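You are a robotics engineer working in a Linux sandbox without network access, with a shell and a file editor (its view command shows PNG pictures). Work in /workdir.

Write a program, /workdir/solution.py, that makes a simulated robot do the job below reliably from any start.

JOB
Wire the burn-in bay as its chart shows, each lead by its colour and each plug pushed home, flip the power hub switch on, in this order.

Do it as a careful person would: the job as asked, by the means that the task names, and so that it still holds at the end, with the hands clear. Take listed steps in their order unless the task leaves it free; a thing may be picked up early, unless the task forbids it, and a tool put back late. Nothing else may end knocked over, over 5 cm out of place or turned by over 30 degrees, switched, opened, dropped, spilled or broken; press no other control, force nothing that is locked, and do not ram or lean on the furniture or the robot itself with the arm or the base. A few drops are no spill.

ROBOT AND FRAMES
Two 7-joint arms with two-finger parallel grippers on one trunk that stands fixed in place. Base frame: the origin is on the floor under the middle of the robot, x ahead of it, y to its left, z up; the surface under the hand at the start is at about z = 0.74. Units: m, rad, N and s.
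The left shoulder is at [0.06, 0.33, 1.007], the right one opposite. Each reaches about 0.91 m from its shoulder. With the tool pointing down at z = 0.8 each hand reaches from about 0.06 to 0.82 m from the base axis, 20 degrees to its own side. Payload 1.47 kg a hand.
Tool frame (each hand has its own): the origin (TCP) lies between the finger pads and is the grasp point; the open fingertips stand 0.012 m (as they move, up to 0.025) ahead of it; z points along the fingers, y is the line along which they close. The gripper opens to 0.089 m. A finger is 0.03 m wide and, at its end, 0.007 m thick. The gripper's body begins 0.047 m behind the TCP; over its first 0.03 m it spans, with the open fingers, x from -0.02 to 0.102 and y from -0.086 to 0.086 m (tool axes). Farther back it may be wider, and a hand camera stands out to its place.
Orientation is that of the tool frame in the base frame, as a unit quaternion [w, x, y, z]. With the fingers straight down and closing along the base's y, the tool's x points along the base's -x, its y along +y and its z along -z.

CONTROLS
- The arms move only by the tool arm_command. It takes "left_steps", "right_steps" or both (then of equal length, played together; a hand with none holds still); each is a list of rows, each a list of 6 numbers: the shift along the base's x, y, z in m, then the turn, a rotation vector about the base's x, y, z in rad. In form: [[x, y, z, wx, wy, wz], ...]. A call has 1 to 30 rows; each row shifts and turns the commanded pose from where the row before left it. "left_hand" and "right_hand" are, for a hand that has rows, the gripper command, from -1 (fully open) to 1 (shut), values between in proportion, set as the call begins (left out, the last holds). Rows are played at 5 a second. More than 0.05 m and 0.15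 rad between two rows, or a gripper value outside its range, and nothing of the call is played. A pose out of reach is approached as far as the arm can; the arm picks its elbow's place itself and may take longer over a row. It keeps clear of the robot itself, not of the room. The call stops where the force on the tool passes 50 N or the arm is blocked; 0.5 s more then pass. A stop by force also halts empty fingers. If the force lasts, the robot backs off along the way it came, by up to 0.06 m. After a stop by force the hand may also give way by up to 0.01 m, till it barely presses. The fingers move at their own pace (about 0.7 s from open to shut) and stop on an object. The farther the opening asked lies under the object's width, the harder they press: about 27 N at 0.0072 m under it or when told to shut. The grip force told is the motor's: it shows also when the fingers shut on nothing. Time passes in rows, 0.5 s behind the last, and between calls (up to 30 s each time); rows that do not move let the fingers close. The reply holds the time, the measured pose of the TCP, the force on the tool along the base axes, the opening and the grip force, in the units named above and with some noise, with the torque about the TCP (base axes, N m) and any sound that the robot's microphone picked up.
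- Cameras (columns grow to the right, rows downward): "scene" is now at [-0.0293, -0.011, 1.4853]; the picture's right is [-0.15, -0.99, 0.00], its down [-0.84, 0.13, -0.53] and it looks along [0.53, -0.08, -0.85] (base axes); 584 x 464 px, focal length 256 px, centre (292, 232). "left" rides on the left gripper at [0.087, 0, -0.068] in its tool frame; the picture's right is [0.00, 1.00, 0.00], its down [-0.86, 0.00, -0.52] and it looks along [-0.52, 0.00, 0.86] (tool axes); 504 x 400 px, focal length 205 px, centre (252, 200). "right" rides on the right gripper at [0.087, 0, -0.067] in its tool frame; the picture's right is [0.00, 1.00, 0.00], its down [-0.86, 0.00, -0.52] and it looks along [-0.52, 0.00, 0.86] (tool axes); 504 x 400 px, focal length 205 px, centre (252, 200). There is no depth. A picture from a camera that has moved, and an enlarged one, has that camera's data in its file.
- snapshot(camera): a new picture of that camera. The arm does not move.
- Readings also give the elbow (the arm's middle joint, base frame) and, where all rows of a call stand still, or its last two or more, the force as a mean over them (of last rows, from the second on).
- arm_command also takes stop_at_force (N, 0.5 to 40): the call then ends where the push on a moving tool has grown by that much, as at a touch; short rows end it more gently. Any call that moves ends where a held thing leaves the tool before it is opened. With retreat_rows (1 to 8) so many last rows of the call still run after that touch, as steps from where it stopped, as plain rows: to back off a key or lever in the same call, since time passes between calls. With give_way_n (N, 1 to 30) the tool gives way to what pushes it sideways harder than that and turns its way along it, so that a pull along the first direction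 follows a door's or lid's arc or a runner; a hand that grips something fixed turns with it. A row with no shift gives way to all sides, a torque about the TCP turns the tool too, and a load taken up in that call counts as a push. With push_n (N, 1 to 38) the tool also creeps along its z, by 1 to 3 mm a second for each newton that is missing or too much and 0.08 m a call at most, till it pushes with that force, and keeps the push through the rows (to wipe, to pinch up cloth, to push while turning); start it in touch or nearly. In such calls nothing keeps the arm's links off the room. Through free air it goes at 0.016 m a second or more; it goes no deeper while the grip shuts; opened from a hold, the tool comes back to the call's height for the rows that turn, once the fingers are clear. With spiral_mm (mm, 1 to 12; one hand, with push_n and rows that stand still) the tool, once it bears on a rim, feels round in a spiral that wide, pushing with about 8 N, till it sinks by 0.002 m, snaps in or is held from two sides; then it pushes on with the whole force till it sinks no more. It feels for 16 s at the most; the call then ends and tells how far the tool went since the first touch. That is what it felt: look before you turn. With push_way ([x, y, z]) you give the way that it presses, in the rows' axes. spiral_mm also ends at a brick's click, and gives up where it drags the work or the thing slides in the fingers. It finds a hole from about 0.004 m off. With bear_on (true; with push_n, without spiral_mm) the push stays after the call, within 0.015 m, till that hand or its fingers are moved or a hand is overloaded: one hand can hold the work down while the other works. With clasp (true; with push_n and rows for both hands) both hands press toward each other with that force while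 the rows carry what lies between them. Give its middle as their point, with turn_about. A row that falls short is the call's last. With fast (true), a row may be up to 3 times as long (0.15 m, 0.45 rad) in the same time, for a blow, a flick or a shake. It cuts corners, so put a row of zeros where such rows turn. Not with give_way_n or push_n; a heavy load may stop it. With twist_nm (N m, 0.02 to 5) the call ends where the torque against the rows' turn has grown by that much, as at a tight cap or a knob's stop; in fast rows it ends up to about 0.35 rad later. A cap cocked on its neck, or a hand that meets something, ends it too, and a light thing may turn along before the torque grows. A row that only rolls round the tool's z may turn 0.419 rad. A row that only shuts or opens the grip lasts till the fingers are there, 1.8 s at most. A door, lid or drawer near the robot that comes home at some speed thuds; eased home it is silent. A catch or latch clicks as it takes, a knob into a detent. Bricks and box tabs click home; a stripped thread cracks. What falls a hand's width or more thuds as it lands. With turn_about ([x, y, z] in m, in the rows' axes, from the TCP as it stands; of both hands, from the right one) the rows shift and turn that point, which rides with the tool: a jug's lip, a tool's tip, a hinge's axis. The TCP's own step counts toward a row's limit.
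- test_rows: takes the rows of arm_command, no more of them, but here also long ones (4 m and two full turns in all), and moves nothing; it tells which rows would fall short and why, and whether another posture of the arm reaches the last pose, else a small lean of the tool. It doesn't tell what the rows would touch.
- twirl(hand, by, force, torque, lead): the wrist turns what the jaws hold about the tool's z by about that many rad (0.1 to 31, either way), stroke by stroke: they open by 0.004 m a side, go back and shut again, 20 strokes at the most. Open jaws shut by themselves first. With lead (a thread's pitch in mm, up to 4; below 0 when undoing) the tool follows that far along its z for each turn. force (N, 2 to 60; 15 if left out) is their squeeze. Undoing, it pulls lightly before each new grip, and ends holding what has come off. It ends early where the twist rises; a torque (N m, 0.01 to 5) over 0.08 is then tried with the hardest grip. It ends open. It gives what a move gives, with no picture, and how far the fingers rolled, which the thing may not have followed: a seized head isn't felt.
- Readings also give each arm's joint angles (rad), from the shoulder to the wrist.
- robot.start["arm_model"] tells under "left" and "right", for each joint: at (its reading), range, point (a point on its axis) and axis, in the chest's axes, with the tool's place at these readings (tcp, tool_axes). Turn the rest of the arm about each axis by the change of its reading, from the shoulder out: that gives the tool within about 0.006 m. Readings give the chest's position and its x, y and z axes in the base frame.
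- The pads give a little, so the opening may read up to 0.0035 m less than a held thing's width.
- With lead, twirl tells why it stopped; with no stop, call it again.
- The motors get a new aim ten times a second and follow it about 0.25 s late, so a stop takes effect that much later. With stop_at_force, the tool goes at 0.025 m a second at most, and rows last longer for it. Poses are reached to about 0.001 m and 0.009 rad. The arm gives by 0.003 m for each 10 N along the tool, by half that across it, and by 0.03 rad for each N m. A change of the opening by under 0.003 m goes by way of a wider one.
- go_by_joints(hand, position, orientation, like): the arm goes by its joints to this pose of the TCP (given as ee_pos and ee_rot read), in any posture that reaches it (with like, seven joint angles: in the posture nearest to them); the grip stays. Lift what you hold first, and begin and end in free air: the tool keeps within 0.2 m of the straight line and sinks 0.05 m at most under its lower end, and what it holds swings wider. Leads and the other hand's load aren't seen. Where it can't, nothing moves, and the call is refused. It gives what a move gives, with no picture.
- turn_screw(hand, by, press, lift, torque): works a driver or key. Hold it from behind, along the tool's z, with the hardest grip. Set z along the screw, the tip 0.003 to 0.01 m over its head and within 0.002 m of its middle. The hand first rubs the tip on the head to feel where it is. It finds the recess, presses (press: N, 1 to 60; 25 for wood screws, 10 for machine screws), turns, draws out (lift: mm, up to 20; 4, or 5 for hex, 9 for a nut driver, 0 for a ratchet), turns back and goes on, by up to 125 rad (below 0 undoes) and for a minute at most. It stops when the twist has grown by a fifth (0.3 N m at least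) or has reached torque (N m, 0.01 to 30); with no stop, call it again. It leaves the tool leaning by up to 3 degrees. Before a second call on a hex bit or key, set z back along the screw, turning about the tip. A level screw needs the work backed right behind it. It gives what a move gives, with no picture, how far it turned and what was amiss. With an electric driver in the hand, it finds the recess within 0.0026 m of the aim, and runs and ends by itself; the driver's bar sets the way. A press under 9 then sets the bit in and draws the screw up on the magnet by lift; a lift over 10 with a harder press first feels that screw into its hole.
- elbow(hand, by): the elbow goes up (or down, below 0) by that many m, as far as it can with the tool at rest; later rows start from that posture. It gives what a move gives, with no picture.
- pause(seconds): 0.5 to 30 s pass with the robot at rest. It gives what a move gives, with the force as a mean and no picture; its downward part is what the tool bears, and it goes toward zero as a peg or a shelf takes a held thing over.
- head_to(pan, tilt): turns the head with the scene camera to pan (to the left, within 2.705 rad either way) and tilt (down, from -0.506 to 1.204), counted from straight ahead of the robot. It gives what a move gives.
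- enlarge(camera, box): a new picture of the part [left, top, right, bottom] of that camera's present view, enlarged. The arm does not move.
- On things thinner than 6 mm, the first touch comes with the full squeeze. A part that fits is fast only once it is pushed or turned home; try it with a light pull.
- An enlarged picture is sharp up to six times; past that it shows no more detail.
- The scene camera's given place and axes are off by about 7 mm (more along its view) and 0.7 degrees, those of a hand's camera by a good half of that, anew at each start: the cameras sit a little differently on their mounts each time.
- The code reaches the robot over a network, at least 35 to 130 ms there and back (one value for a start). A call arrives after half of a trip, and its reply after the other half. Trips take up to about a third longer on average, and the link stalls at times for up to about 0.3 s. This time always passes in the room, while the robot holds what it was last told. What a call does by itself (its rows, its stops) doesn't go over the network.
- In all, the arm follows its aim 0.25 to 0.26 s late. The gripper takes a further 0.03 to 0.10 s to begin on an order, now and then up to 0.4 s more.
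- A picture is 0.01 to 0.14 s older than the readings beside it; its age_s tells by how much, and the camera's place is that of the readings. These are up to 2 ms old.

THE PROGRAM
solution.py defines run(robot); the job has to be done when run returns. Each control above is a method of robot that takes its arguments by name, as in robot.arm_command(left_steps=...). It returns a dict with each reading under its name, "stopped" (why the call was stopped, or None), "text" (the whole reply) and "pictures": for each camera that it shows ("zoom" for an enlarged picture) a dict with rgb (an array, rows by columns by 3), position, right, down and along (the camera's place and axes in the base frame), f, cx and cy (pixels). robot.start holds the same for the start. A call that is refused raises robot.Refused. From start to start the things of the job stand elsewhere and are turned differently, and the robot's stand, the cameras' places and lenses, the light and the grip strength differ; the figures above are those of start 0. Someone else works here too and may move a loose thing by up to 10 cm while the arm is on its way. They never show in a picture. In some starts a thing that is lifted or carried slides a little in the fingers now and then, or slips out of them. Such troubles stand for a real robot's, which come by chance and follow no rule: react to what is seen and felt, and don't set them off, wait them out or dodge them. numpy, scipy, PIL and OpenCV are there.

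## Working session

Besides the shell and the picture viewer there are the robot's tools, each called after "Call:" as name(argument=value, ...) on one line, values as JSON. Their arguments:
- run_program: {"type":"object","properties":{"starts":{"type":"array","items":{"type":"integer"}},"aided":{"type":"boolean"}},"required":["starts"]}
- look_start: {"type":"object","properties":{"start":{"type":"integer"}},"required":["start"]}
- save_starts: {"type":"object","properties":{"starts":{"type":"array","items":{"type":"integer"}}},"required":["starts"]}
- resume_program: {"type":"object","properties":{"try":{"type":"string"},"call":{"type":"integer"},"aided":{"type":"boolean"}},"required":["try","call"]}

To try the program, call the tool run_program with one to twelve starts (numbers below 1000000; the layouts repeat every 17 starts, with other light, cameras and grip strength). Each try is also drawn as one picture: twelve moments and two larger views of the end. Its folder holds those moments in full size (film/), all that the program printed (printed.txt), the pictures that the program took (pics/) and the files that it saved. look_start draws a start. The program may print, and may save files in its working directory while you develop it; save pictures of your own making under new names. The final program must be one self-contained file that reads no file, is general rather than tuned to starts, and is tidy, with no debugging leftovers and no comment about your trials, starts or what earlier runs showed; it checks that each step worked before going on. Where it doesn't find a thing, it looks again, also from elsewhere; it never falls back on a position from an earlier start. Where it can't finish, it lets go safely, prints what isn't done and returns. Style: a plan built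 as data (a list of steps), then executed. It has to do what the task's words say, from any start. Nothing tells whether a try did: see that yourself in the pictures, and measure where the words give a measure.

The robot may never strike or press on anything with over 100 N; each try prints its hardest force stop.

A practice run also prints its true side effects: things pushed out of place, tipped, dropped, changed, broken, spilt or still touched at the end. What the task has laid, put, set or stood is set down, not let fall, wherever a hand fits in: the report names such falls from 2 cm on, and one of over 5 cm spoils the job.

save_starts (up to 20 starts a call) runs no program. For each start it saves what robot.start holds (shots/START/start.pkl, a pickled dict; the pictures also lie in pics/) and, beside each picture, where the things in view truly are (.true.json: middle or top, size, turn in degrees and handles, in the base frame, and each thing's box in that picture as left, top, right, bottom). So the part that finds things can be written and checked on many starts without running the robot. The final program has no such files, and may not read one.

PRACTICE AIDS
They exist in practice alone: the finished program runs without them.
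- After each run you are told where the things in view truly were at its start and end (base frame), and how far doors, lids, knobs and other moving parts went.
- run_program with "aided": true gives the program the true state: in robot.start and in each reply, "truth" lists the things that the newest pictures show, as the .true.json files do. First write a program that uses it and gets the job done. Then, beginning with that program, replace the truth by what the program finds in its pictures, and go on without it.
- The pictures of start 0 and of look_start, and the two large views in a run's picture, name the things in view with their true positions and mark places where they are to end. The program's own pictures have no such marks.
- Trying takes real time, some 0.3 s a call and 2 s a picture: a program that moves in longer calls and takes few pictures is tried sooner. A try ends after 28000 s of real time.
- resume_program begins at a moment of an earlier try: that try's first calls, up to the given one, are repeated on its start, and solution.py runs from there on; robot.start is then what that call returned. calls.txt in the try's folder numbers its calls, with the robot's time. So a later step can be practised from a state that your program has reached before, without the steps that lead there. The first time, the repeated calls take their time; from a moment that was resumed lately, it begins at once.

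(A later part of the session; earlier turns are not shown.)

View /workdir/dev/g.png

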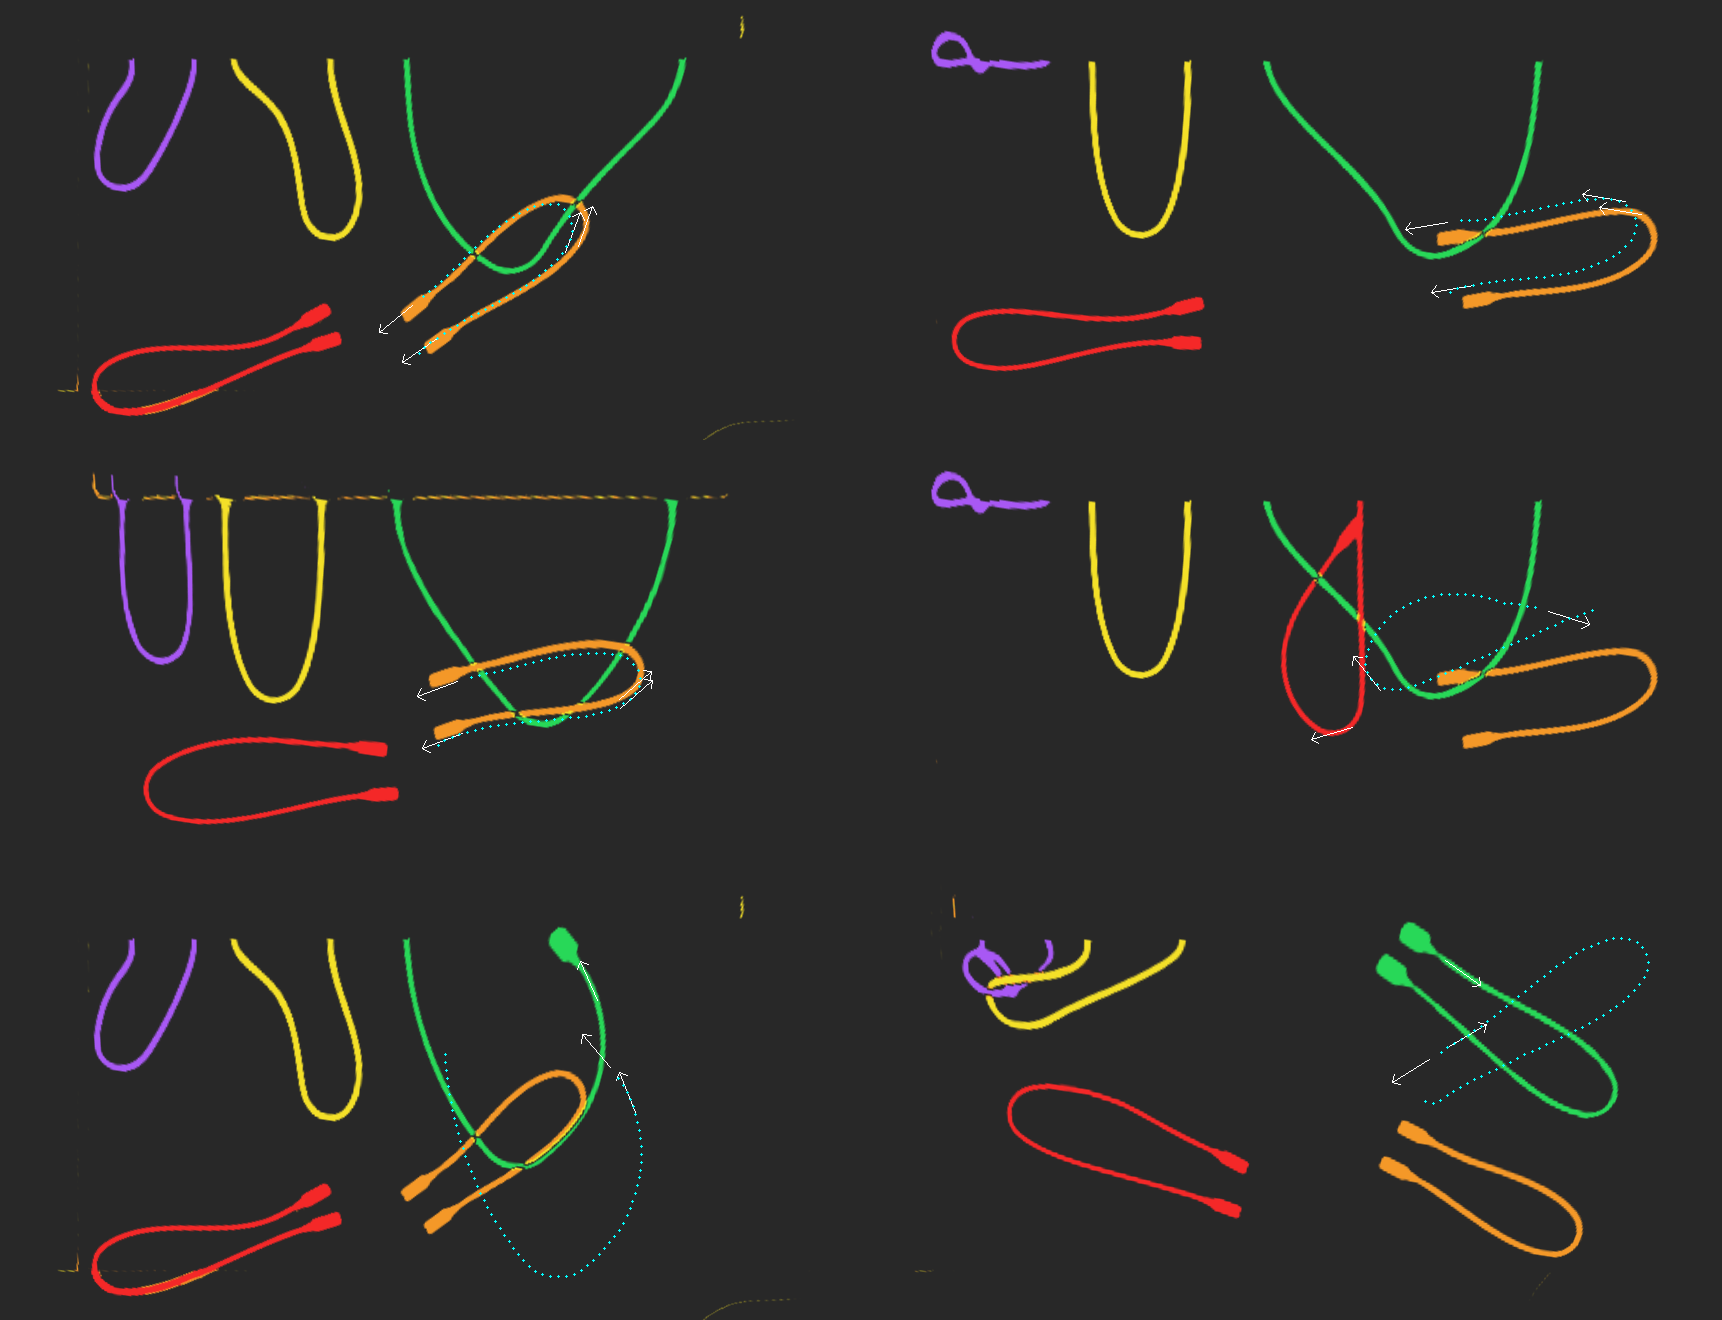

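```bash
cd /workdir && cat dev/build.sh && wc -l dev/src/*.py dev/debug.py && cat dev/src/a_base.py
```

```text
cd /workdir && cat dev/src/*.py dev/debug.py > solution.py && python -m py_compile solution.py
  338 dev/src/a_base.py
  190 dev/src/b_bay.py
  269 dev/src/c_see.py
  580 dev/src/d_job.py
   33 dev/debug.py
 1410 total
"""Wires the burn-in bay as its chart shows and then switches the power hub on.

The head camera finds the bay, reads the chart and surveys the leads. The hand cameras are
calibrated on the bay's own row of sockets; they measure each plug on the bench, in the
fingers and in its socket. A plug is held from above, with the hand camera over its tip.
"""
from collections import Counter, namedtuple
from functools import lru_cache
from itertools import combinations, product

import cv2
import numpy as np
from scipy import ndimage
from scipy.optimize import least_squares
from scipy.spatial.transform import Rotation

# --------------------------------------------------------------------------- the equipment

# The bay's frame starts at the hub's middle socket: x into the devices, y to the left, z up.
Socket = namedtuple("Socket", "name kind along")
SOCKETS = [
    Socket("drive dock USB", "usb", 0.392),
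    Socket("black computer USB", "usb", 0.331),
    Socket("black computer NET", "net", 0.294),
    Socket("black computer 12 V", "power", 0.257),
    Socket("network switch 1", "net", 0.202),
    Socket("network switch 2", "net", 0.166),
    Socket("network switch 3", "net", 0.130),
    Socket("network switch 4", "net", 0.094),
    Socket("power hub A", "power", 0.038),
    Socket("power hub B", "power", 0.0),
    Socket("power hub C", "power", -0.038),
    Socket("white computer USB", "usb", -0.097),
    Socket("white computer NET", "net", -0.134),
    Socket("white computer 12 V", "power", -0.171),
]
SOCKET_HALF_SIZE = {"usb": (0.0072, 0.0035), "net": (0.0072, 0.0053), "power": (0.0038, 0.0038)}
SOCKET_HEIGHT = 0.038
BENCH_GUESS = 0.74
BLUE_BOX = {"along": 0.148, "width": 0.146}
CHART_PANEL_WIDTH = 0.152
DEVICES = ((0.0, 0.105), (-0.194, 0.42), (-0.026, 0.030))
BOARD = ((-0.010, 0.125), (-0.205, 0.432), (-0.038, -0.025))
KNOB = ((0.042, 0.062), (-0.016, 0.016), (0.030, 0.046))
SIDE_WALL = ((-1.0, 1.0), (-1.0, -0.315), (-1.0, 1.0))
KNOB_OFF, KNOB_TRAVEL, KNOB_THICKNESS = np.array([0.052, 0.008, 0.039]), 0.016, 0.007
BENCH_X, BENCH_Y = (-0.45, 0.04), (-0.33, 0.53)  # where leads are looked for

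# A plug's frame starts at its shoulder, where the tip leaves the body: x along the tip, z up.
Shape = namedtuple("Shape", "width height tip tip_width tip_height round")
SHAPES = {
    "usb": Shape(0.016, 0.009, 0.009, 0.012, 0.0045, False),
    "net": Shape(0.015, 0.012, 0.013, 0.0117, 0.008, False),
    "power": Shape(0.012, 0.012, 0.010, 0.0055, 0.0055, True),
}
BODY, BOOT, CABLE = 0.028, 0.010, 0.004
LEAD_SLACK = 0.23  # a cable is about this much longer than its sockets are apart
GRIP_BACK = 0.0185  # from a plug's shoulder to the middle of the fingers

# Hues of the leads in degrees, in the order of the chart's list.
HUES = {"purple": 272, "yellow": 47, "green": 132, "red": 2, "orange": 25}
BLUE_HUE = 216
GLOW_REACH = 0.015  # how far a lead's colour tints the bench
PLUG_SCORE = 0.8
TRACE_STEP = 0.004

MAX_GAP = 0.089
FINGER_WIDTH, FINGER_THICKNESS, FINGER_REACH = 0.030, 0.007, 0.025
PARK = {"left": (0.40, 0.36, 1.05), "right": (0.45, -0.33, 1.10)}
ELBOW_LIMIT = -0.31  # the right elbow stays inboard of its shoulder, clear of the side wall
FLIP = np.diag([1.0, -1.0, -1.0])


class Trouble(Exception):
    """A step could not be done."""


# -------------------------------------------------------------------------------- geometry

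def turn(yaw=0.0, pitch=0.0, roll=0.0):
    return Rotation.from_euler("ZYX", [yaw, pitch, roll]).as_matrix()


def angles_of(matrix):
    return Rotation.from_matrix(matrix).as_euler("ZYX")


def spin(vector):
    return cv2.Rodrigues(np.asarray(vector, float))[0]


def wrap(angle):
    return (angle + np.pi) % (2 * np.pi) - np.pi


def heading(yaw):
    return np.array([np.cos(yaw), np.sin(yaw), 0.0])


def ramp(values, low, high):
    return np.clip((values - low) / (high - low), 0.0, 1.0)


def floats(values):
    return [float(v) for v in values]


class Frame:
    """A place and a set of axes."""

    def __init__(self, origin, axes):
        self.origin, self.axes = np.array(origin, float), np.array(axes, float)

    def out(self, points):
        return np.asarray(points, float) @ self.axes.T + self.origin

    def into(self, points):
        return (np.asarray(points, float) - self.origin) @ self.axes

    def __matmul__(self, other):
        return Frame(self.out(other.origin), self.axes @ other.axes)

    def inverse(self):
        return Frame(-self.origin @ self.axes, self.axes.T)

    @property
    def yaw(self):
        return np.arctan2(self.axes[1, 0], self.axes[0, 0])


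class Picture:
    """A picture with its camera's pose; the mount error (shift, turn) corrects that pose."""

    def __init__(self, data, camera, error=np.zeros(6)):
        self.data, self.camera, self.rgb = data, camera, np.asarray(data["rgb"])
        self.f, self.centre = data["f"], np.array([data["cx"], data["cy"]]) - 0.5
        given = Frame(data["position"], np.array([data["right"], data["down"], data["along"]]).T)
        self.frame = given @ Frame(error[:3], spin(error[3:]))
        self.size = np.array(self.rgb.shape[1::-1])

    def corrected(self, error):
        return Picture(self.data, self.camera, error)

    def project(self, points):
        local = self.frame.into(points)
        return local[..., :2] / np.maximum(local[..., 2:], 1e-3) * self.f + self.centre

    def on_level(self, pixels, height):
        """Where the rays through these pixels meet a level plane."""
        flat = (np.asarray(pixels, float) - self.centre) / self.f
        rays = np.concatenate([flat, np.ones_like(flat[..., :1])], -1) @ self.frame.axes.T
        return self.frame.origin + rays * (height - self.frame.origin[2]) / rays[..., 2:]

    def shows(self, points, margin=2):
        pixels = self.project(points)
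        return np.all((pixels > margin) & (pixels < self.size - margin), -1)

    def sample(self, points, image=None):
        """The image's values at a grid of points in space."""
        pixels = np.clip(self.project(points), -1e4, 1e4).astype(np.float32)
        image = self.rgb if image is None else image
        return cv2.remap(image, pixels[..., 0], pixels[..., 1], cv2.INTER_LINEAR)

    def blank(self, image, corners):
        """Clears the part of an image that shows a box."""
        ends = np.array(list(combinations(corners, 2)))
        points = np.linspace(ends[:, 0], ends[:, 1], 30).reshape(-1, 3)
        points = points[self.frame.into(points)[:, 2] > 0.01]
        if len(points) > 2:
            cv2.fillConvexPoly(image, cv2.convexHull(np.round(self.project(points)).astype(np.int32)), 0.0)


# ---------------------------------------------------------------------------------- motion

class Arm:
    """One arm. Its aim is a place and (yaw, pitch, roll); all zero is down, camera ahead."""

    def __init__(self, rig, side):
        self.rig, self.side = rig, side
        self.sign = 1 if side == "right" else -1
        self.model = rig.robot.start["arm_model"][side]
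        self.chest = np.array(rig.reply["chest position"])
        self.shoulder = self.chest + self.model["point"][0]
        self.limits = np.array(self.model["range"]).T
        self.parked = False
        self.angles = np.zeros(3)
        self.take_measured_aim()

    def read(self, name):
        return self.rig.reply[f"{self.side}_{name}"]

    @property
    def gap(self):
        return self.read("finger_gap")

    @property
    def hand(self):
        """The measured TCP, with axes turned so that z points up the fingers."""
        axes = Rotation.from_quat(np.roll(self.read("ee_rot"), -1)).as_matrix() @ FLIP
        return Frame(self.read("ee_pos"), axes)

    def take_measured_aim(self):
        angles = angles_of(self.hand.axes)
        angles[0] = self.angles[0] + wrap(angles[0] - self.angles[0])
        self.place, self.angles = self.hand.origin, angles

    def bearing(self, place):
        return np.arctan2(place[1] - self.shoulder[1], place[0] - self.shoulder[0])

    def forward(self, joints):
        """The TCP's frame and the elbow's place at these joint angles."""
        link, points = Frame(self.chest, np.eye(3)), []
        for point, axis, rest, joint in zip(self.model["point"], self.model["axis"],
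                                            self.model["at"], joints):
            points.append(link.out(point))
            axes = spin(np.array(axis) * (joint - rest))
            link = link @ Frame(point - axes @ point, axes)
        return link @ Frame(self.model["tcp"], np.array(self.model["tool_axes"]).T), points[3]

    def posture(self, place, angles):
        """Joint angles for a pose, with the elbow up and inboard; None if out of reach."""
        axes, bearing = turn(*angles) @ FLIP, self.bearing(place)

        def misfit(joints):
            tool, elbow = self.forward(joints)
            return np.r_[tool.origin - place, 0.3 * cv2.Rodrigues(tool.axes @ axes.T)[0].ravel(),
                         0.002 * joints[2], 0.1 * max(0.0, ELBOW_LIMIT - elbow[1])]

        low, high = self.limits[0] + 0.04, self.limits[1] - 0.04
        seed = [self.sign * bearing, 0.2, 0, 2.0, 0, 0.8, self.sign * wrap(bearing - angles[0])]
        fit = least_squares(misfit, np.clip(seed, low + 0.01, high - 0.01), bounds=(low, high),
                            max_nfev=40)
        return fit.x if np.linalg.norm(fit.fun[:6]) < 0.001 else None

    def reaches(self, place, yaw):
        """Whether the upright hand can work at this place, with room to spare in the wrist."""
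        distance = np.linalg.norm((place - self.shoulder)[:2])
        return 0.2 < distance < 0.705 and abs(wrap(yaw - self.bearing(place))) < 2.85

    def travel(self, place, angles):
        """Goes through free air, by the joints, into a known posture. False if it cannot."""
        place = np.array(place, float)
        joints = self.posture(place, angles)
        if joints is None:
            return False
        quaternion = np.roll(Rotation.from_matrix(turn(*angles) @ FLIP).as_quat(), 1)
        try:
            reply = self.rig.call("go_by_joints", hand=self.side, position=floats(place),
                                  orientation=floats(quaternion), like=floats(joints))
        except self.rig.robot.Refused:
            return False
        bearing = self.bearing(place)
        self.place, self.parked = place, False
        self.angles = np.array([bearing + wrap(angles[0] - bearing), angles[1], angles[2]])
        if reply["stopped"]:
            self.take_measured_aim()
        return not reply["stopped"]

    def move(self, place=None, angles=None, gap=None, step=0.03, rest=0, **options):
        """Moves in a straight line, then rests for some rows. False if the move was stopped."""
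        place = self.place if place is None else np.array(place, float)
        angles = self.angles if angles is None else np.array(angles, float)
        count = 1 + int(max(np.linalg.norm(place - self.place) / step,
                            np.linalg.norm(angles - self.angles) / 0.12))
        axes = [turn(*a) for a in np.linspace(self.angles, angles, count + 1)]
        rows = [floats(np.r_[(place - self.place) / count, cv2.Rodrigues(b @ a.T)[0].ravel()])
                for a, b in zip(axes, axes[1:])] + [[0.0] * 6] * rest
        if gap is not None:
            options[f"{self.side}_hand"] = float(1 - 2 * gap / MAX_GAP)
        start, self.parked = self.angles, False
        for first in range(0, len(rows), 30):
            options[f"{self.side}_steps"] = rows[first:first + 30]
            reply = self.rig.call("arm_command", **options)
            if reply["stopped"] or "push_n" in options:
                self.angles = (start + angles) / 2
                self.take_measured_aim()
                return not reply["stopped"]
        self.place, self.angles = place, angles
        return True

    def shift(self, by, **options):
        return self.move(self.place + by, **options)

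    def rise(self, height, **options):
        return self.place[2] >= height or self.move([self.place[0], self.place[1], height], **options)

    def tuck_elbow(self):
        if self.read("elbow")[1] < ELBOW_LIMIT - 0.005:
            self.travel(self.place, self.angles)

    def park(self):
        if not self.parked:
            self.parked = self.travel(PARK[self.side], np.zeros(3))


class Rig:
    """The robot's arms and cameras, with its latest reply."""

    def __init__(self, robot):
        self.robot, self.reply, self.sounds = robot, robot.start, []
        self.arms = {side: Arm(self, side) for side in ("left", "right")}
        self.views = {name: Picture(data, name) for name, data in robot.start["pictures"].items()}
        self.errors = {name: np.zeros(6) for name in self.views}
        self.mounts = {side: arm.hand.inverse() @ self.views[side].frame
                       for side, arm in self.arms.items()}

    def call(self, control, **arguments):
        reply = getattr(self.robot, control)(**arguments)
        if "left_ee_pos" in reply:
            self.reply = reply
            self.sounds += [line for line in reply["text"].splitlines() if line.startswith("heard")]
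        return reply

    def snapshot(self, camera):
        self.views[camera] = Picture(self.call("snapshot", camera=camera)["pictures"][camera], camera)
        return self.views[camera].corrected(self.errors[camera])

    def close_up(self, camera, points):
        """An enlarged picture of the part of the view that holds these points."""
        view = self.views[camera].corrected(self.errors[camera])
        if camera in self.arms:
            view.frame = self.lens(camera, self.arms[camera].hand)
        pixels = view.project(points).reshape(-1, 2)
        low, high = np.clip([pixels.min(0), pixels.max(0)], 0, view.size)
        half = view.size / 2 * np.clip(max((high - low) / view.size), 1 / 6, 1)
        if half[0] > 0.45 * view.size[0]:
            return self.snapshot(camera)
        middle = np.clip((low + high) / 2, half, view.size - half)
        box = [int(round(v)) for v in np.r_[middle - half, middle + half]]
        data = self.call("enlarge", camera=camera, box=box)["pictures"]["zoom"]
        return Picture(data, camera, self.errors[camera])

    def lens(self, side, hand):
        """The frame of a hand's camera when the hand is at this frame."""
        error = self.errors[side]
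        return hand @ self.mounts[side] @ Frame(error[:3], spin(error[3:]))
```

```bash
cd /workdir && cat dev/src/d_job.py | sed -n 1,420p
```

```text
# --------------------------------------------------------------------------------- the job

HEAD_POSES = ((-0.15, 0.95), (0.25, 0.9), (-0.5, 0.9), (0.0, 0.65), (0.7, 0.8), (-0.9, 0.8))
# Views of the sockets for a hand camera: the hand's yaw and forward tilt, the view's heading.
CALIBRATION_VIEWS = ((2.5, 0.2, -0.45), (1.2, 0.45, -0.2), (-1.2, 0.45, 0.2), (-2.5, 0.2, 0.45))
CALIBRATION_SPOT = {"left": 0.2, "right": 0.03}

# Heights of the TCP over the bench.
TRAVEL_HEIGHT, LOOK_HEIGHT, CARRY_HEIGHT = 0.19, 0.12, 0.070
GRIP_HEIGHT, PINCH_HEIGHT = FINGER_REACH + 0.0015, FINGER_REACH + 0.0005
OVER_CABLE_HEIGHT = FINGER_REACH + CABLE + 0.0003
STAND_OFF = 0.11  # a carried plug is turned and lined up this far from the sockets
SNAG_FORCE = 5.0  # less than it takes to pull a seated plug out
TRIES = 12

# A hold on a cable: its length from there to the plug's tip, the hand's frame and the arm.
Pinch = namedtuple("Pinch", "length frame arm")


def shifted(frame, forward, left=0.0):
    return frame @ Frame([forward, left, 0], np.eye(3))


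def gripper_points(opening):
    """Points on the outside of the fingers and under the gripper's body, in the hand's frame."""
    profile = ((-FINGER_REACH, FINGER_THICKNESS), (-0.010, 0.013), (0.012, 0.021), (0.030, 0.032))
    fingers = [(x, side * (opening / 2 + share * outward), z) for z, outward in profile
               for x in np.linspace(-1, 1, 5) * FINGER_WIDTH / 2 for side in (-1, 1) for share in (0, 0.5, 1)]
    return np.r_[fingers, box_corners(np.linspace(-0.02, 0.102, 11), np.linspace(-0.08, 0.08, 11), [0.047])]


class Job:
    """What is known of the bay, and the steps that wire it."""

    def __init__(self, robot):
        self.rig = Rig(robot)
        self.arms = list(self.rig.arms.values())
        self.bay, self.bench, self.sightings, self.wiring = None, (BENCH_GUESS, 0.01), [], {}
        self.seated, self.setbacks, self.lifts = {}, [], Counter()

    @property
    def level(self):
        return self.bay.origin[2] - SOCKET_HEIGHT

    def over(self, place, height):
        return np.array([place[0], place[1], self.level + height])

    def clear_hands(self):
        for arm in self.arms:
            if self.bay:
                arm.rise(self.level + TRAVEL_HEIGHT)
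            arm.park()

    def aim_head(self, pose):
        self.rig.call("head_to", pan=pose[0], tilt=pose[1])
        return self.rig.snapshot("scene")

    def hover(self, arm, place, yaw, opening):
        """Brings the upright hand to rest over a place."""
        for other in self.arms:
            if other is not arm:
                other.park()
        arm.rise(self.level + TRAVEL_HEIGHT)
        if not (arm.travel(self.over(place, TRAVEL_HEIGHT), [yaw, 0, 0])
                and arm.move(self.over(place, LOOK_HEIGHT), gap=opening, rest=3)):
            raise Trouble("the hand did not get there")

    def survey(self):
        self.clear_hands()
        corners = self.bay.out(box_corners((0.0, -0.38), (0.47, -0.32), [-SOCKET_HEIGHT]))
        return BenchMap(self.rig.close_up("scene", corners), self.bay, self.seated)

    def look_down(self, arm, frame, xs, ys):
        picture = self.rig.close_up(arm.side, frame.out(box_corners(xs, ys, [0])))
        return BenchMap(picture, self.bay, self.seated)

    # ------------------------------------------------------------------ finding one's way

    def sight(self, picture, bay, depth_range):
        """Adds the sockets that a picture shows to the calibration. False if too few fit."""
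        depths = np.arange(-depth_range, depth_range + 0.001, 0.006)
        found = find_sockets(picture, match_socket_row(picture, bay, depths, 0.03, 0.04)[1], 0.003)
        if len(found) < (9 if picture.camera == "scene" else 4):
            return False
        bay, errors, misses = adjust(self.sightings + [(picture, found)], bay, self.rig.errors, self.bench)
        if max(misses) > 0.0012:
            return False
        self.sightings.append((picture, found))
        self.bay, self.rig.errors = bay, errors
        return True

    def find_bay(self):
        self.clear_hands()
        for pose in HEAD_POSES:
            for guess in bay_guesses(self.aim_head(pose)):
                row = self.rig.close_up("scene", guess.out([[0, 0.44, 0], [0, -0.22, 0]]))
                if self.sight(row, guess, 0.0):
                    self.head_pose = pose
                    return
        raise Trouble("no row of sockets is in sight")

    def read_wiring(self):
        poses = [self.head_pose] + list(HEAD_POSES)
        for pose in poses:
            view = self.aim_head(pose)
            for pixels in blobs(picture_blue(view), 60):
                middle = view.on_level(pixels.mean(0), self.level + 0.18)
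                if self.bay.into(middle)[0] > 0.05:
                    around = middle + self.bay.axes[:, 1] * [[0.25], [-0.27]]
                    self.wiring = dict(read_chart(self.rig.close_up("scene", around)) or ())
                    if self.wiring:
                        self.aim_head(self.head_pose)
                        return
        raise Trouble("the chart cannot be read")

    def calibrate(self, side):
        """Finds how a hand's camera sits, from views of the sockets with the hand turned."""
        arm, good = self.rig.arms[side], set()
        arm.move(gap=0.0)
        for (along, distance), view in product(((0.0, 0.23), (-0.06, 0.26), (0.05, 0.21)), CALIBRATION_VIEWS):
            yaw, tilt, look = view
            target = self.bay.out([0, CALIBRATION_SPOT[side] + along, 0])
            ahead = (self.bay.yaw + arm.bearing(target)) / 2
            axes = turn(ahead, -tilt) @ turn(yaw)
            place = target - turn(ahead + look, 0.85)[:, 0] * distance - axes @ self.rig.mounts[side].origin
            place[2] = max(place[2], self.level + 0.15)
            if view not in good and arm.travel(place, angles_of(axes)) and arm.move(rest=3):
                picture = self.rig.close_up(side, target + self.bay.axes[:, 1] * [[0.15], [-0.15]])
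                if self.sight(picture, self.bay, 0.012 if good else 0.036):
                    good.add(view)
        self.clear_hands()
        if len(good) < 3:
            raise Trouble(f"the {side} camera does not see the sockets")

    def feel_bench(self):
        """Touches a bare spot of the bench, which fixes its height and that of the sockets."""
        arm, bench = self.rig.arms["left"], self.survey()
        spots = [shifted(self.bay, x, y) for x, y in product((-0.12, -0.18, -0.24, -0.3), np.arange(0.1, 0.42, 0.03))]
        for spot in sorted(spots, key=lambda spot: bench.area(bench.any, spot, (-0.04, 0.04), (-0.03, 0.03)))[:6]:
            if arm.reaches(spot.origin, spot.yaw):
                self.hover(arm, spot.origin, spot.yaw, 0.012)
                arm.move(self.over(spot.origin, FINGER_REACH + 0.016))
                touched = not arm.move(self.over(spot.origin, FINGER_REACH - 0.006), step=0.001, stop_at_force=3)
                level = arm.hand.origin[2] - FINGER_REACH
                trace("level", touched, level, self.level, arm.read("wrist_force"))
                arm.rise(self.level + LOOK_HEIGHT)
                if touched and abs(level - self.level) < 0.003:
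                    self.bench = (level, 0.0001)
                    self.bay, self.rig.errors, _ = adjust(self.sightings, self.bay, self.rig.errors, self.bench)
                    return
        raise Trouble("the bench is not where the cameras see it")

    # ---------------------------------------------------------------------- choosing a plug

    def fits(self, grip, opening):
        """Whether the hand can come down on this frame without touching anything fixed."""
        hand = Frame(self.over(grip.origin, GRIP_HEIGHT), turn(grip.yaw))
        x, y, z = self.bay.into(hand.out(gripper_points(opening))).T
        solids = [BOARD, DEVICES, KNOB, SIDE_WALL] + [seated_solid(socket) for socket in self.seated]
        return not any(np.any((x > xs[0] - 0.003) & (x < xs[1] + 0.003) & (y > ys[0] - 0.003)
                              & (y < ys[1] + 0.003) & (z < zs[1] + 0.003)) for xs, ys, zs in solids)

    def can_fetch(self, arm, plug, socket, opening):
        grip = shifted(plug, -GRIP_BACK)
        return (arm.reaches(grip.origin, grip.yaw) and self.fits(grip, opening)
                and arm.reaches(self.bay.out([-GRIP_BACK, socket.along, 0]), self.bay.yaw))

    def setbacks_at(self, place):
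        return sum(np.linalg.norm((place - other)[:2]) < 0.015 for other in self.setbacks)

    def find_plugs(self, colour, shape):
        """Surveys the bench with the head camera, else with a hand camera from several places."""
        bench = self.survey()
        posts = [(arm, self.bay.out([x, y, 0])) for x in (-0.16, -0.3)
                 for arm, ys in zip(self.arms, ((0.36, 0.18), (0.0, -0.16))) for y in ys]
        while True:
            plugs = [found for found in bench.plugs(colour, shape) if self.setbacks_at(found[1].origin) < 6]
            if plugs or not posts:
                return bench, plugs
            arm, place = posts.pop(0)
            self.clear_hands()
            if arm.travel(self.over(place, TRAVEL_HEIGHT), [arm.bearing(place) + 2.6 * arm.sign, 0, 0]):
                arm.move(gap=MAX_GAP, rest=3)
                bench = BenchMap(self.rig.snapshot(arm.side), self.bay, self.seated)

    def forward_pull(self, plug, socket):
        """How far a plug goes its own way to a socket; that much, its twin is dragged along."""
        return plug.into(self.bay.out(socket_place(socket)))[0]

    def choose(self, bench, plugs, sockets, shape):
        """The handiest of the likely plugs, the socket for it and the arm."""
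        likeliest = [plug for _, plug in plugs[:len(sockets)]]

        def cost(choice):
            (score, plug), socket, arm = choice
            twins = [other for other in likeliest if other is not plug]
            on_left = sum(plug.into(twin.origin)[1] for twin in twins) < 0
            crossed = on_left != (socket.along == max(s.along for s in sockets))
            grip = shifted(plug, -GRIP_BACK)
            return (3.0 * (not self.can_fetch(arm, plug, socket, shape.width + 0.006))
                    + 3.5 * (plug not in likeliest) - 5 * min(score, 1.1) + self.setbacks_at(plug.origin)
                    + 0.4 * crossed + 12 * len(twins) * (self.forward_pull(plug, socket)
                                                         - min(self.forward_pull(plug, s) for s in sockets))
                    + bench.under_fingers(grip, shape.width + 0.008, shape.width + 0.012) / 400
                    + np.linalg.norm(self.bay.out(socket_place(socket)) - arm.shoulder))

        (_, plug), socket, arm = min(product(plugs, sockets, self.arms), key=cost)
        return plug, socket, arm

    def look_closely(self, arm, colour, shape, plug):
        """Measures a plug from over it, following it if it has been moved."""
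        for _ in range(3):
            self.hover(arm, plug.out([-GRIP_BACK, 0, 0]), plug.yaw, shape.width + 0.012)
            bench = self.look_down(arm, plug, (-0.11, 0.05), (-0.06, 0.06))
            likely = [seen for score, seen in bench.plugs(colour, shape) if score > 0.95]
            for seen in sorted(likely, key=lambda seen: np.linalg.norm(seen.origin - plug.origin)):
                seen, filled = fit_plug(bench.picture, colour, shape, seen, (0.004, 0.004, 0.0005, 0.15, 0.01))
                if filled > 0.85:
                    break
            else:
                self.setbacks += [plug.origin] * 2
                raise Trouble("no plug lies where one seemed to")
            settled = np.linalg.norm(seen.origin - plug.origin) < 0.02 and abs(wrap(seen.yaw - plug.yaw)) < 0.5
            plug = seen
            if settled or not arm.reaches(plug.origin, plug.yaw):
                break
        return bench, plug

    def plan_grip(self, bench, shape, plug):
        """The opening and the height for taking a plug, with the least under the fingers."""
        grip = shifted(plug, -GRIP_BACK)
        options = [(bench.under_fingers(grip, shape.width, opening) - 1000 * opening, opening)
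                   for opening in shape.width + np.array([0.011, 0.006]) if self.fits(grip, opening)]
        if not options:
            return None
        opening = min(options)[1]
        beside = bench.under_fingers(grip, shape.width, shape.width) + bench.under_fingers(grip, shape.width, opening)
        return opening, OVER_CABLE_HEIGHT if beside > 10 else GRIP_HEIGHT

    # ---------------------------------------------------------------------- handling a plug

    def land(self, arm, frame, opening, height):
        """Comes down on a frame with the fingers open."""
        yaw = arm.angles[0] + wrap(frame.yaw - arm.angles[0])
        arm.move(self.over(frame.origin, LOOK_HEIGHT - 0.03), [yaw, 0, 0], gap=opening, rest=1)
        arm.tuck_elbow()
        if arm.move(self.over(frame.origin, height + 0.008), step=0.006, stop_at_force=6):
            arm.move(self.over(frame.origin, height), step=0.002, stop_at_force=5)
        if arm.hand.origin[2] > self.level + height + 0.0045:
            raise Trouble("the fingers came down on something")

    def lift_off(self, arm):
        """Takes the open fingers up, and shakes off a cable that hangs on them."""
        for _ in range(3):
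            start = arm.place
            if arm.rise(self.level + LOOK_HEIGHT, step=0.01, stop_at_force=SNAG_FORCE - 1):
                return
            arm.move(start, step=0.01, stop_at_force=SNAG_FORCE)
            arm.move(gap=arm.gap + 0.008, rest=3)

    def put_down(self, arm):
        """Lowers whatever the fingers hold onto the bench and lets go of it."""
        if arm.gap > 0.001 and arm.read("finger_force") > 8:
            arm.move(self.over(arm.place, min(GRIP_HEIGHT, arm.place[2] - self.level)), step=0.004, stop_at_force=4)
            arm.move(gap=arm.gap + 0.008, rest=3)
        self.lift_off(arm)

    def in_fingers(self, arm, colour, shape, guess, spreads):
        """Measures a plug that lies between the fingers."""
        picture = self.rig.close_up(arm.side, guess.out(box_corners((-0.04, 0.02), (-0.02, 0.02), [0])))
        fingers = [arm.hand.out(box_corners((-FINGER_WIDTH / 2, FINGER_WIDTH / 2),
                                            (side * (arm.gap / 2 - 0.0007), side * 0.03), (-FINGER_REACH, 0.01)))
                   for side in (-1, 1)]
        seen, filled = fit_plug(picture, colour, shape, guess, spreads, fingers)
        change = guess.inverse() @ seen
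        trace("hold", change.origin * 1000, np.degrees(angles_of(change.axes)), filled)
        if filled < 0.75:
            raise Trouble("the plug is not between the fingers")
        return seen

    def grasp(self, arm, shape, plug, opening, height):
        """Closes the fingers on a plug; returns its frame in the hand."""
        self.land(arm, shifted(plug, -GRIP_BACK), opening, height)
        arm.move(gap=0.0, rest=4)
        if arm.gap > shape.width + 0.0017 and height < OVER_CABLE_HEIGHT:
            arm.move(gap=opening + 0.006, rest=2)
            arm.move(self.over(arm.place, OVER_CABLE_HEIGHT), rest=1)
            arm.move(gap=0.0, rest=4)
        held = Frame(arm.hand.into(plug.origin) * [1, 0, 1], np.eye(3))
        trace("grasped", arm.gap, held.origin * 1000)
        if abs(arm.gap - shape.width) > 0.0017:
            raise Trouble("the fingers do not hold the plug squarely")
        return held

    def carry(self, arm, socket, height):
        """Takes the held plug low over the bench to a place in front of its socket."""
        out = self.bay.into(self.over(arm.place, CARRY_HEIGHT))
        out[0] = min(out[0], -STAND_OFF)
        route = [(self.over(arm.place, CARRY_HEIGHT), arm.angles), (self.bay.out(out), arm.angles),
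                 (self.bay.out([-STAND_OFF, socket.along, height]), [self.bay.yaw, 0, 0])]
        for place, angles in route:
            if not arm.move(place, angles, step=0.01, stop_at_force=SNAG_FORCE):
                raise Trouble("the plug was held back or lost on the way")
        arm.tuck_elbow()
        arm.move(rest=2)

    def snaps_in(self, arm, spiral):
        """Pushes the held plug toward the devices, feeling round for its socket."""
        heard = len(self.rig.sounds)
        arm.move(rest=4, push_n=18, push_way=floats(self.bay.axes[:, 0]), spiral_mm=spiral)
        return any("snap" in sound for sound in self.rig.sounds[heard:])

    def push_home(self, arm, shape, held, socket):
        """Feels the held plug into its socket and pushes until it snaps in."""
        way = self.bay.axes[:, 0]
        for spiral, pitch in ((4, 0.0), (8, -angles_of(held.axes)[1])):
            angles = [self.bay.yaw, pitch, 0]
            home = self.bay.out([shape.tip, socket.along, 0]) - turn(*angles) @ held.out([shape.tip, 0, 0])
            if not arm.move(home - way * (shape.tip + 0.006), angles, step=0.01, rest=1, stop_at_force=8):
                arm.shift(-way * 0.003)
            arm.move(home + way * 0.005, step=0.002, stop_at_force=6)
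            trace("touch", (arm.hand.origin - home) * 1000, arm.read("elbow"))
            snapped = self.snaps_in(arm, spiral)
            trace("pushed", (arm.hand.origin - home) * 1000, snapped)
            if not snapped and (home - arm.hand.origin) @ way < shape.tip / 2:
                arm.move(gap=shape.width + 0.004, rest=3)
                arm.move(gap=0.0, rest=4)
                snapped = self.snaps_in(arm, 2)
                trace("again", (arm.hand.origin - home) * 1000, snapped)
            if snapped:
                return
            arm.shift(-way * (shape.tip + 0.005), step=0.003)
        arm.move(self.bay.out([-STAND_OFF, socket.along, -held.origin[2]]), [self.bay.yaw, 0, 0])
        raise Trouble("the plug did not snap in")

    def release(self, arm, shape):
        arm.move(gap=shape.width + 0.009, rest=3)
        arm.shift(-0.002 * self.bay.axes[:, 0])
        self.lift_off(arm)

    def fetch(self, arm, colour, shape, plug, socket, grip):
        """Picks a plug up and seats it."""
        held = self.grasp(arm, shape, plug, *grip)
        self.carry(arm, socket, -held.origin[2])
        seen = self.in_fingers(arm, colour, shape, arm.hand @ held, (0.002, 0.0005, 0.002, 0.01, 0.1))
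        self.push_home(arm, shape, arm.hand.inverse() @ seen, socket)
        self.seated[socket] = colour
        self.release(arm, shape)

    # -------------------------------------------------------------- freeing a plug by its cable

    def pinches(self, bench, colour, plug, ideal):
        """Places to pinch a plug's cable, best first; ideally this far from the plug."""
        points, found = bench.trace(colour, plug), []
        for index in range(4, min(len(points) - 3, 75)):
            way = points[index - 3] - points[index + 3]
            grip = Frame(points[index], turn(np.arctan2(way[1], way[0])))
            length = TRACE_STEP * index + BOOT + BODY
            doubt = (bench.under_fingers(grip, 0.009, 0.016) / 400 + abs(length - ideal)
                     + 0.05 * self.setbacks_at(grip.origin)
                     + 0.2 * (1 - bench.values(bench.masks[colour], points[index - 3:index + 4]).mean()))
            for arm, flip in product(self.arms, (0, np.pi)):
                hand = grip @ Frame(np.zeros(3), turn(flip))
                if arm.reaches(hand.origin, hand.yaw) and self.fits(hand, 0.02):
                    found.append((doubt + 0.01 * abs(wrap(hand.yaw - arm.bearing(hand.origin)))
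                                  + 0.1 * np.linalg.norm(hand.origin - arm.shoulder), Pinch(length, hand, arm)))
        return [pinch for _, pinch in sorted(found, key=lambda option: option[0])]

    def laying_place(self, bench, colour, plugs, sockets, pinch):
        """Where to lay a pinched cable so that the plugs that go with it lie in the open."""
        arm, start = pinch.arm, pinch.frame
        others = cv2.blur(bench.others(colour), (41, 41))
        wrist, options = wrap(start.yaw - arm.bearing(start.origin)) + arm.bearing(start.origin), []
        anchors = [socket for socket, seated in self.seated.items() if seated == colour]
        for x, y, swing in product(np.arange(-0.32, -0.05, 0.02), np.arange(-0.22, 0.45, 0.03),
                                   np.arange(-3, 4) * np.pi / 8):
            goal = Frame(self.over(self.bay.out([x, y, 0]), CABLE / 2), turn(start.yaw + swing))
            ends = [goal @ start.inverse() @ plug for plug in plugs]
            middles = np.array([end.out([-BODY / 2, 0, 0]) for end in ends])
            depth, along, _ = self.bay.into(middles).T
            slack = min([self.cable_length(colour) - pinch.length - np.hypot(x, y - anchor.along)
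                         for anchor in anchors], default=0.0)
            if (arm.reaches(goal.origin, goal.yaw) and abs(wrist + swing - arm.bearing(goal.origin)) < 2.85
                    and -0.325 < depth.min() and depth.max() < -0.08 and -0.2 < along.min() and along.max() < 0.44):
                pull = min(self.forward_pull(end, socket) for end in ends for socket in sockets)
                options.append((np.linalg.norm(goal.origin - start.origin) + 0.05 * abs(swing)
                                + 5 * bench.values(others, middles).sum() + 3 * max(0.0, -slack)
                                + 2 * max(0.0, depth.max() + 0.14) + 2 * max(0.0, pull) * (len(sockets) - 1)
                                + 0.1 * sum(self.setbacks_at(end.origin) for end in ends), goal, ends))
        for _, goal, ends in sorted(options, key=lambda option: option[0]):
            if self.fits(goal, 0.02) and all(any(self.can_fetch(other, end, socket, 0.04) for other in self.arms
                                                 for socket in sockets) for end in ends):
                trace("ends", *[self.bay.into(end.origin) for end in ends])
                return goal
        return None

    def pinch_cable(self, colour, pinch):
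        arm, grip = pinch.arm, pinch.frame
        self.setbacks.append(grip.origin)
        self.hover(arm, grip.origin, grip.yaw, 0.016)
        close, offsets = self.look_down(arm, grip, (-0.04, 0.04), (-0.05, 0.05)), np.arange(-0.012, 0.0121, 0.0005)
        areas = np.array([close.area(close.masks[colour], grip, (-0.008, 0.008), (y - 0.003, y + 0.003))
                          for y in offsets]) - 500 * np.abs(offsets)
        grip = shifted(grip, 0, offsets[np.argmax(areas)])
        if areas.max() < 25 or not self.fits(grip, 0.014):
            raise Trouble("the cable is not where it was")
        self.land(arm, grip, 0.014, PINCH_HEIGHT)
        arm.move(gap=0.0, rest=4)
        trace("pinch", arm.gap, arm.hand.origin, areas.max(), offsets[np.argmax(areas)])
        if not 0.001 < arm.gap < CABLE + 0.0015:
            raise Trouble("the fingers do not hold the cable alone")

    def lay_afresh(self, bench, colour, plugs, sockets, ideal):
        """Lifts plugs clear by their cable and lays them down, trailing, on top of the rest."""
        for pinch in self.pinches(bench, colour, plugs[0], ideal)[:12]:
            carried = [plug for plug in plugs if plug is plugs[0] or pinch.length > 0.12]
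            goal = self.laying_place(bench, colour, carried, sockets, pinch)
            if goal:
```

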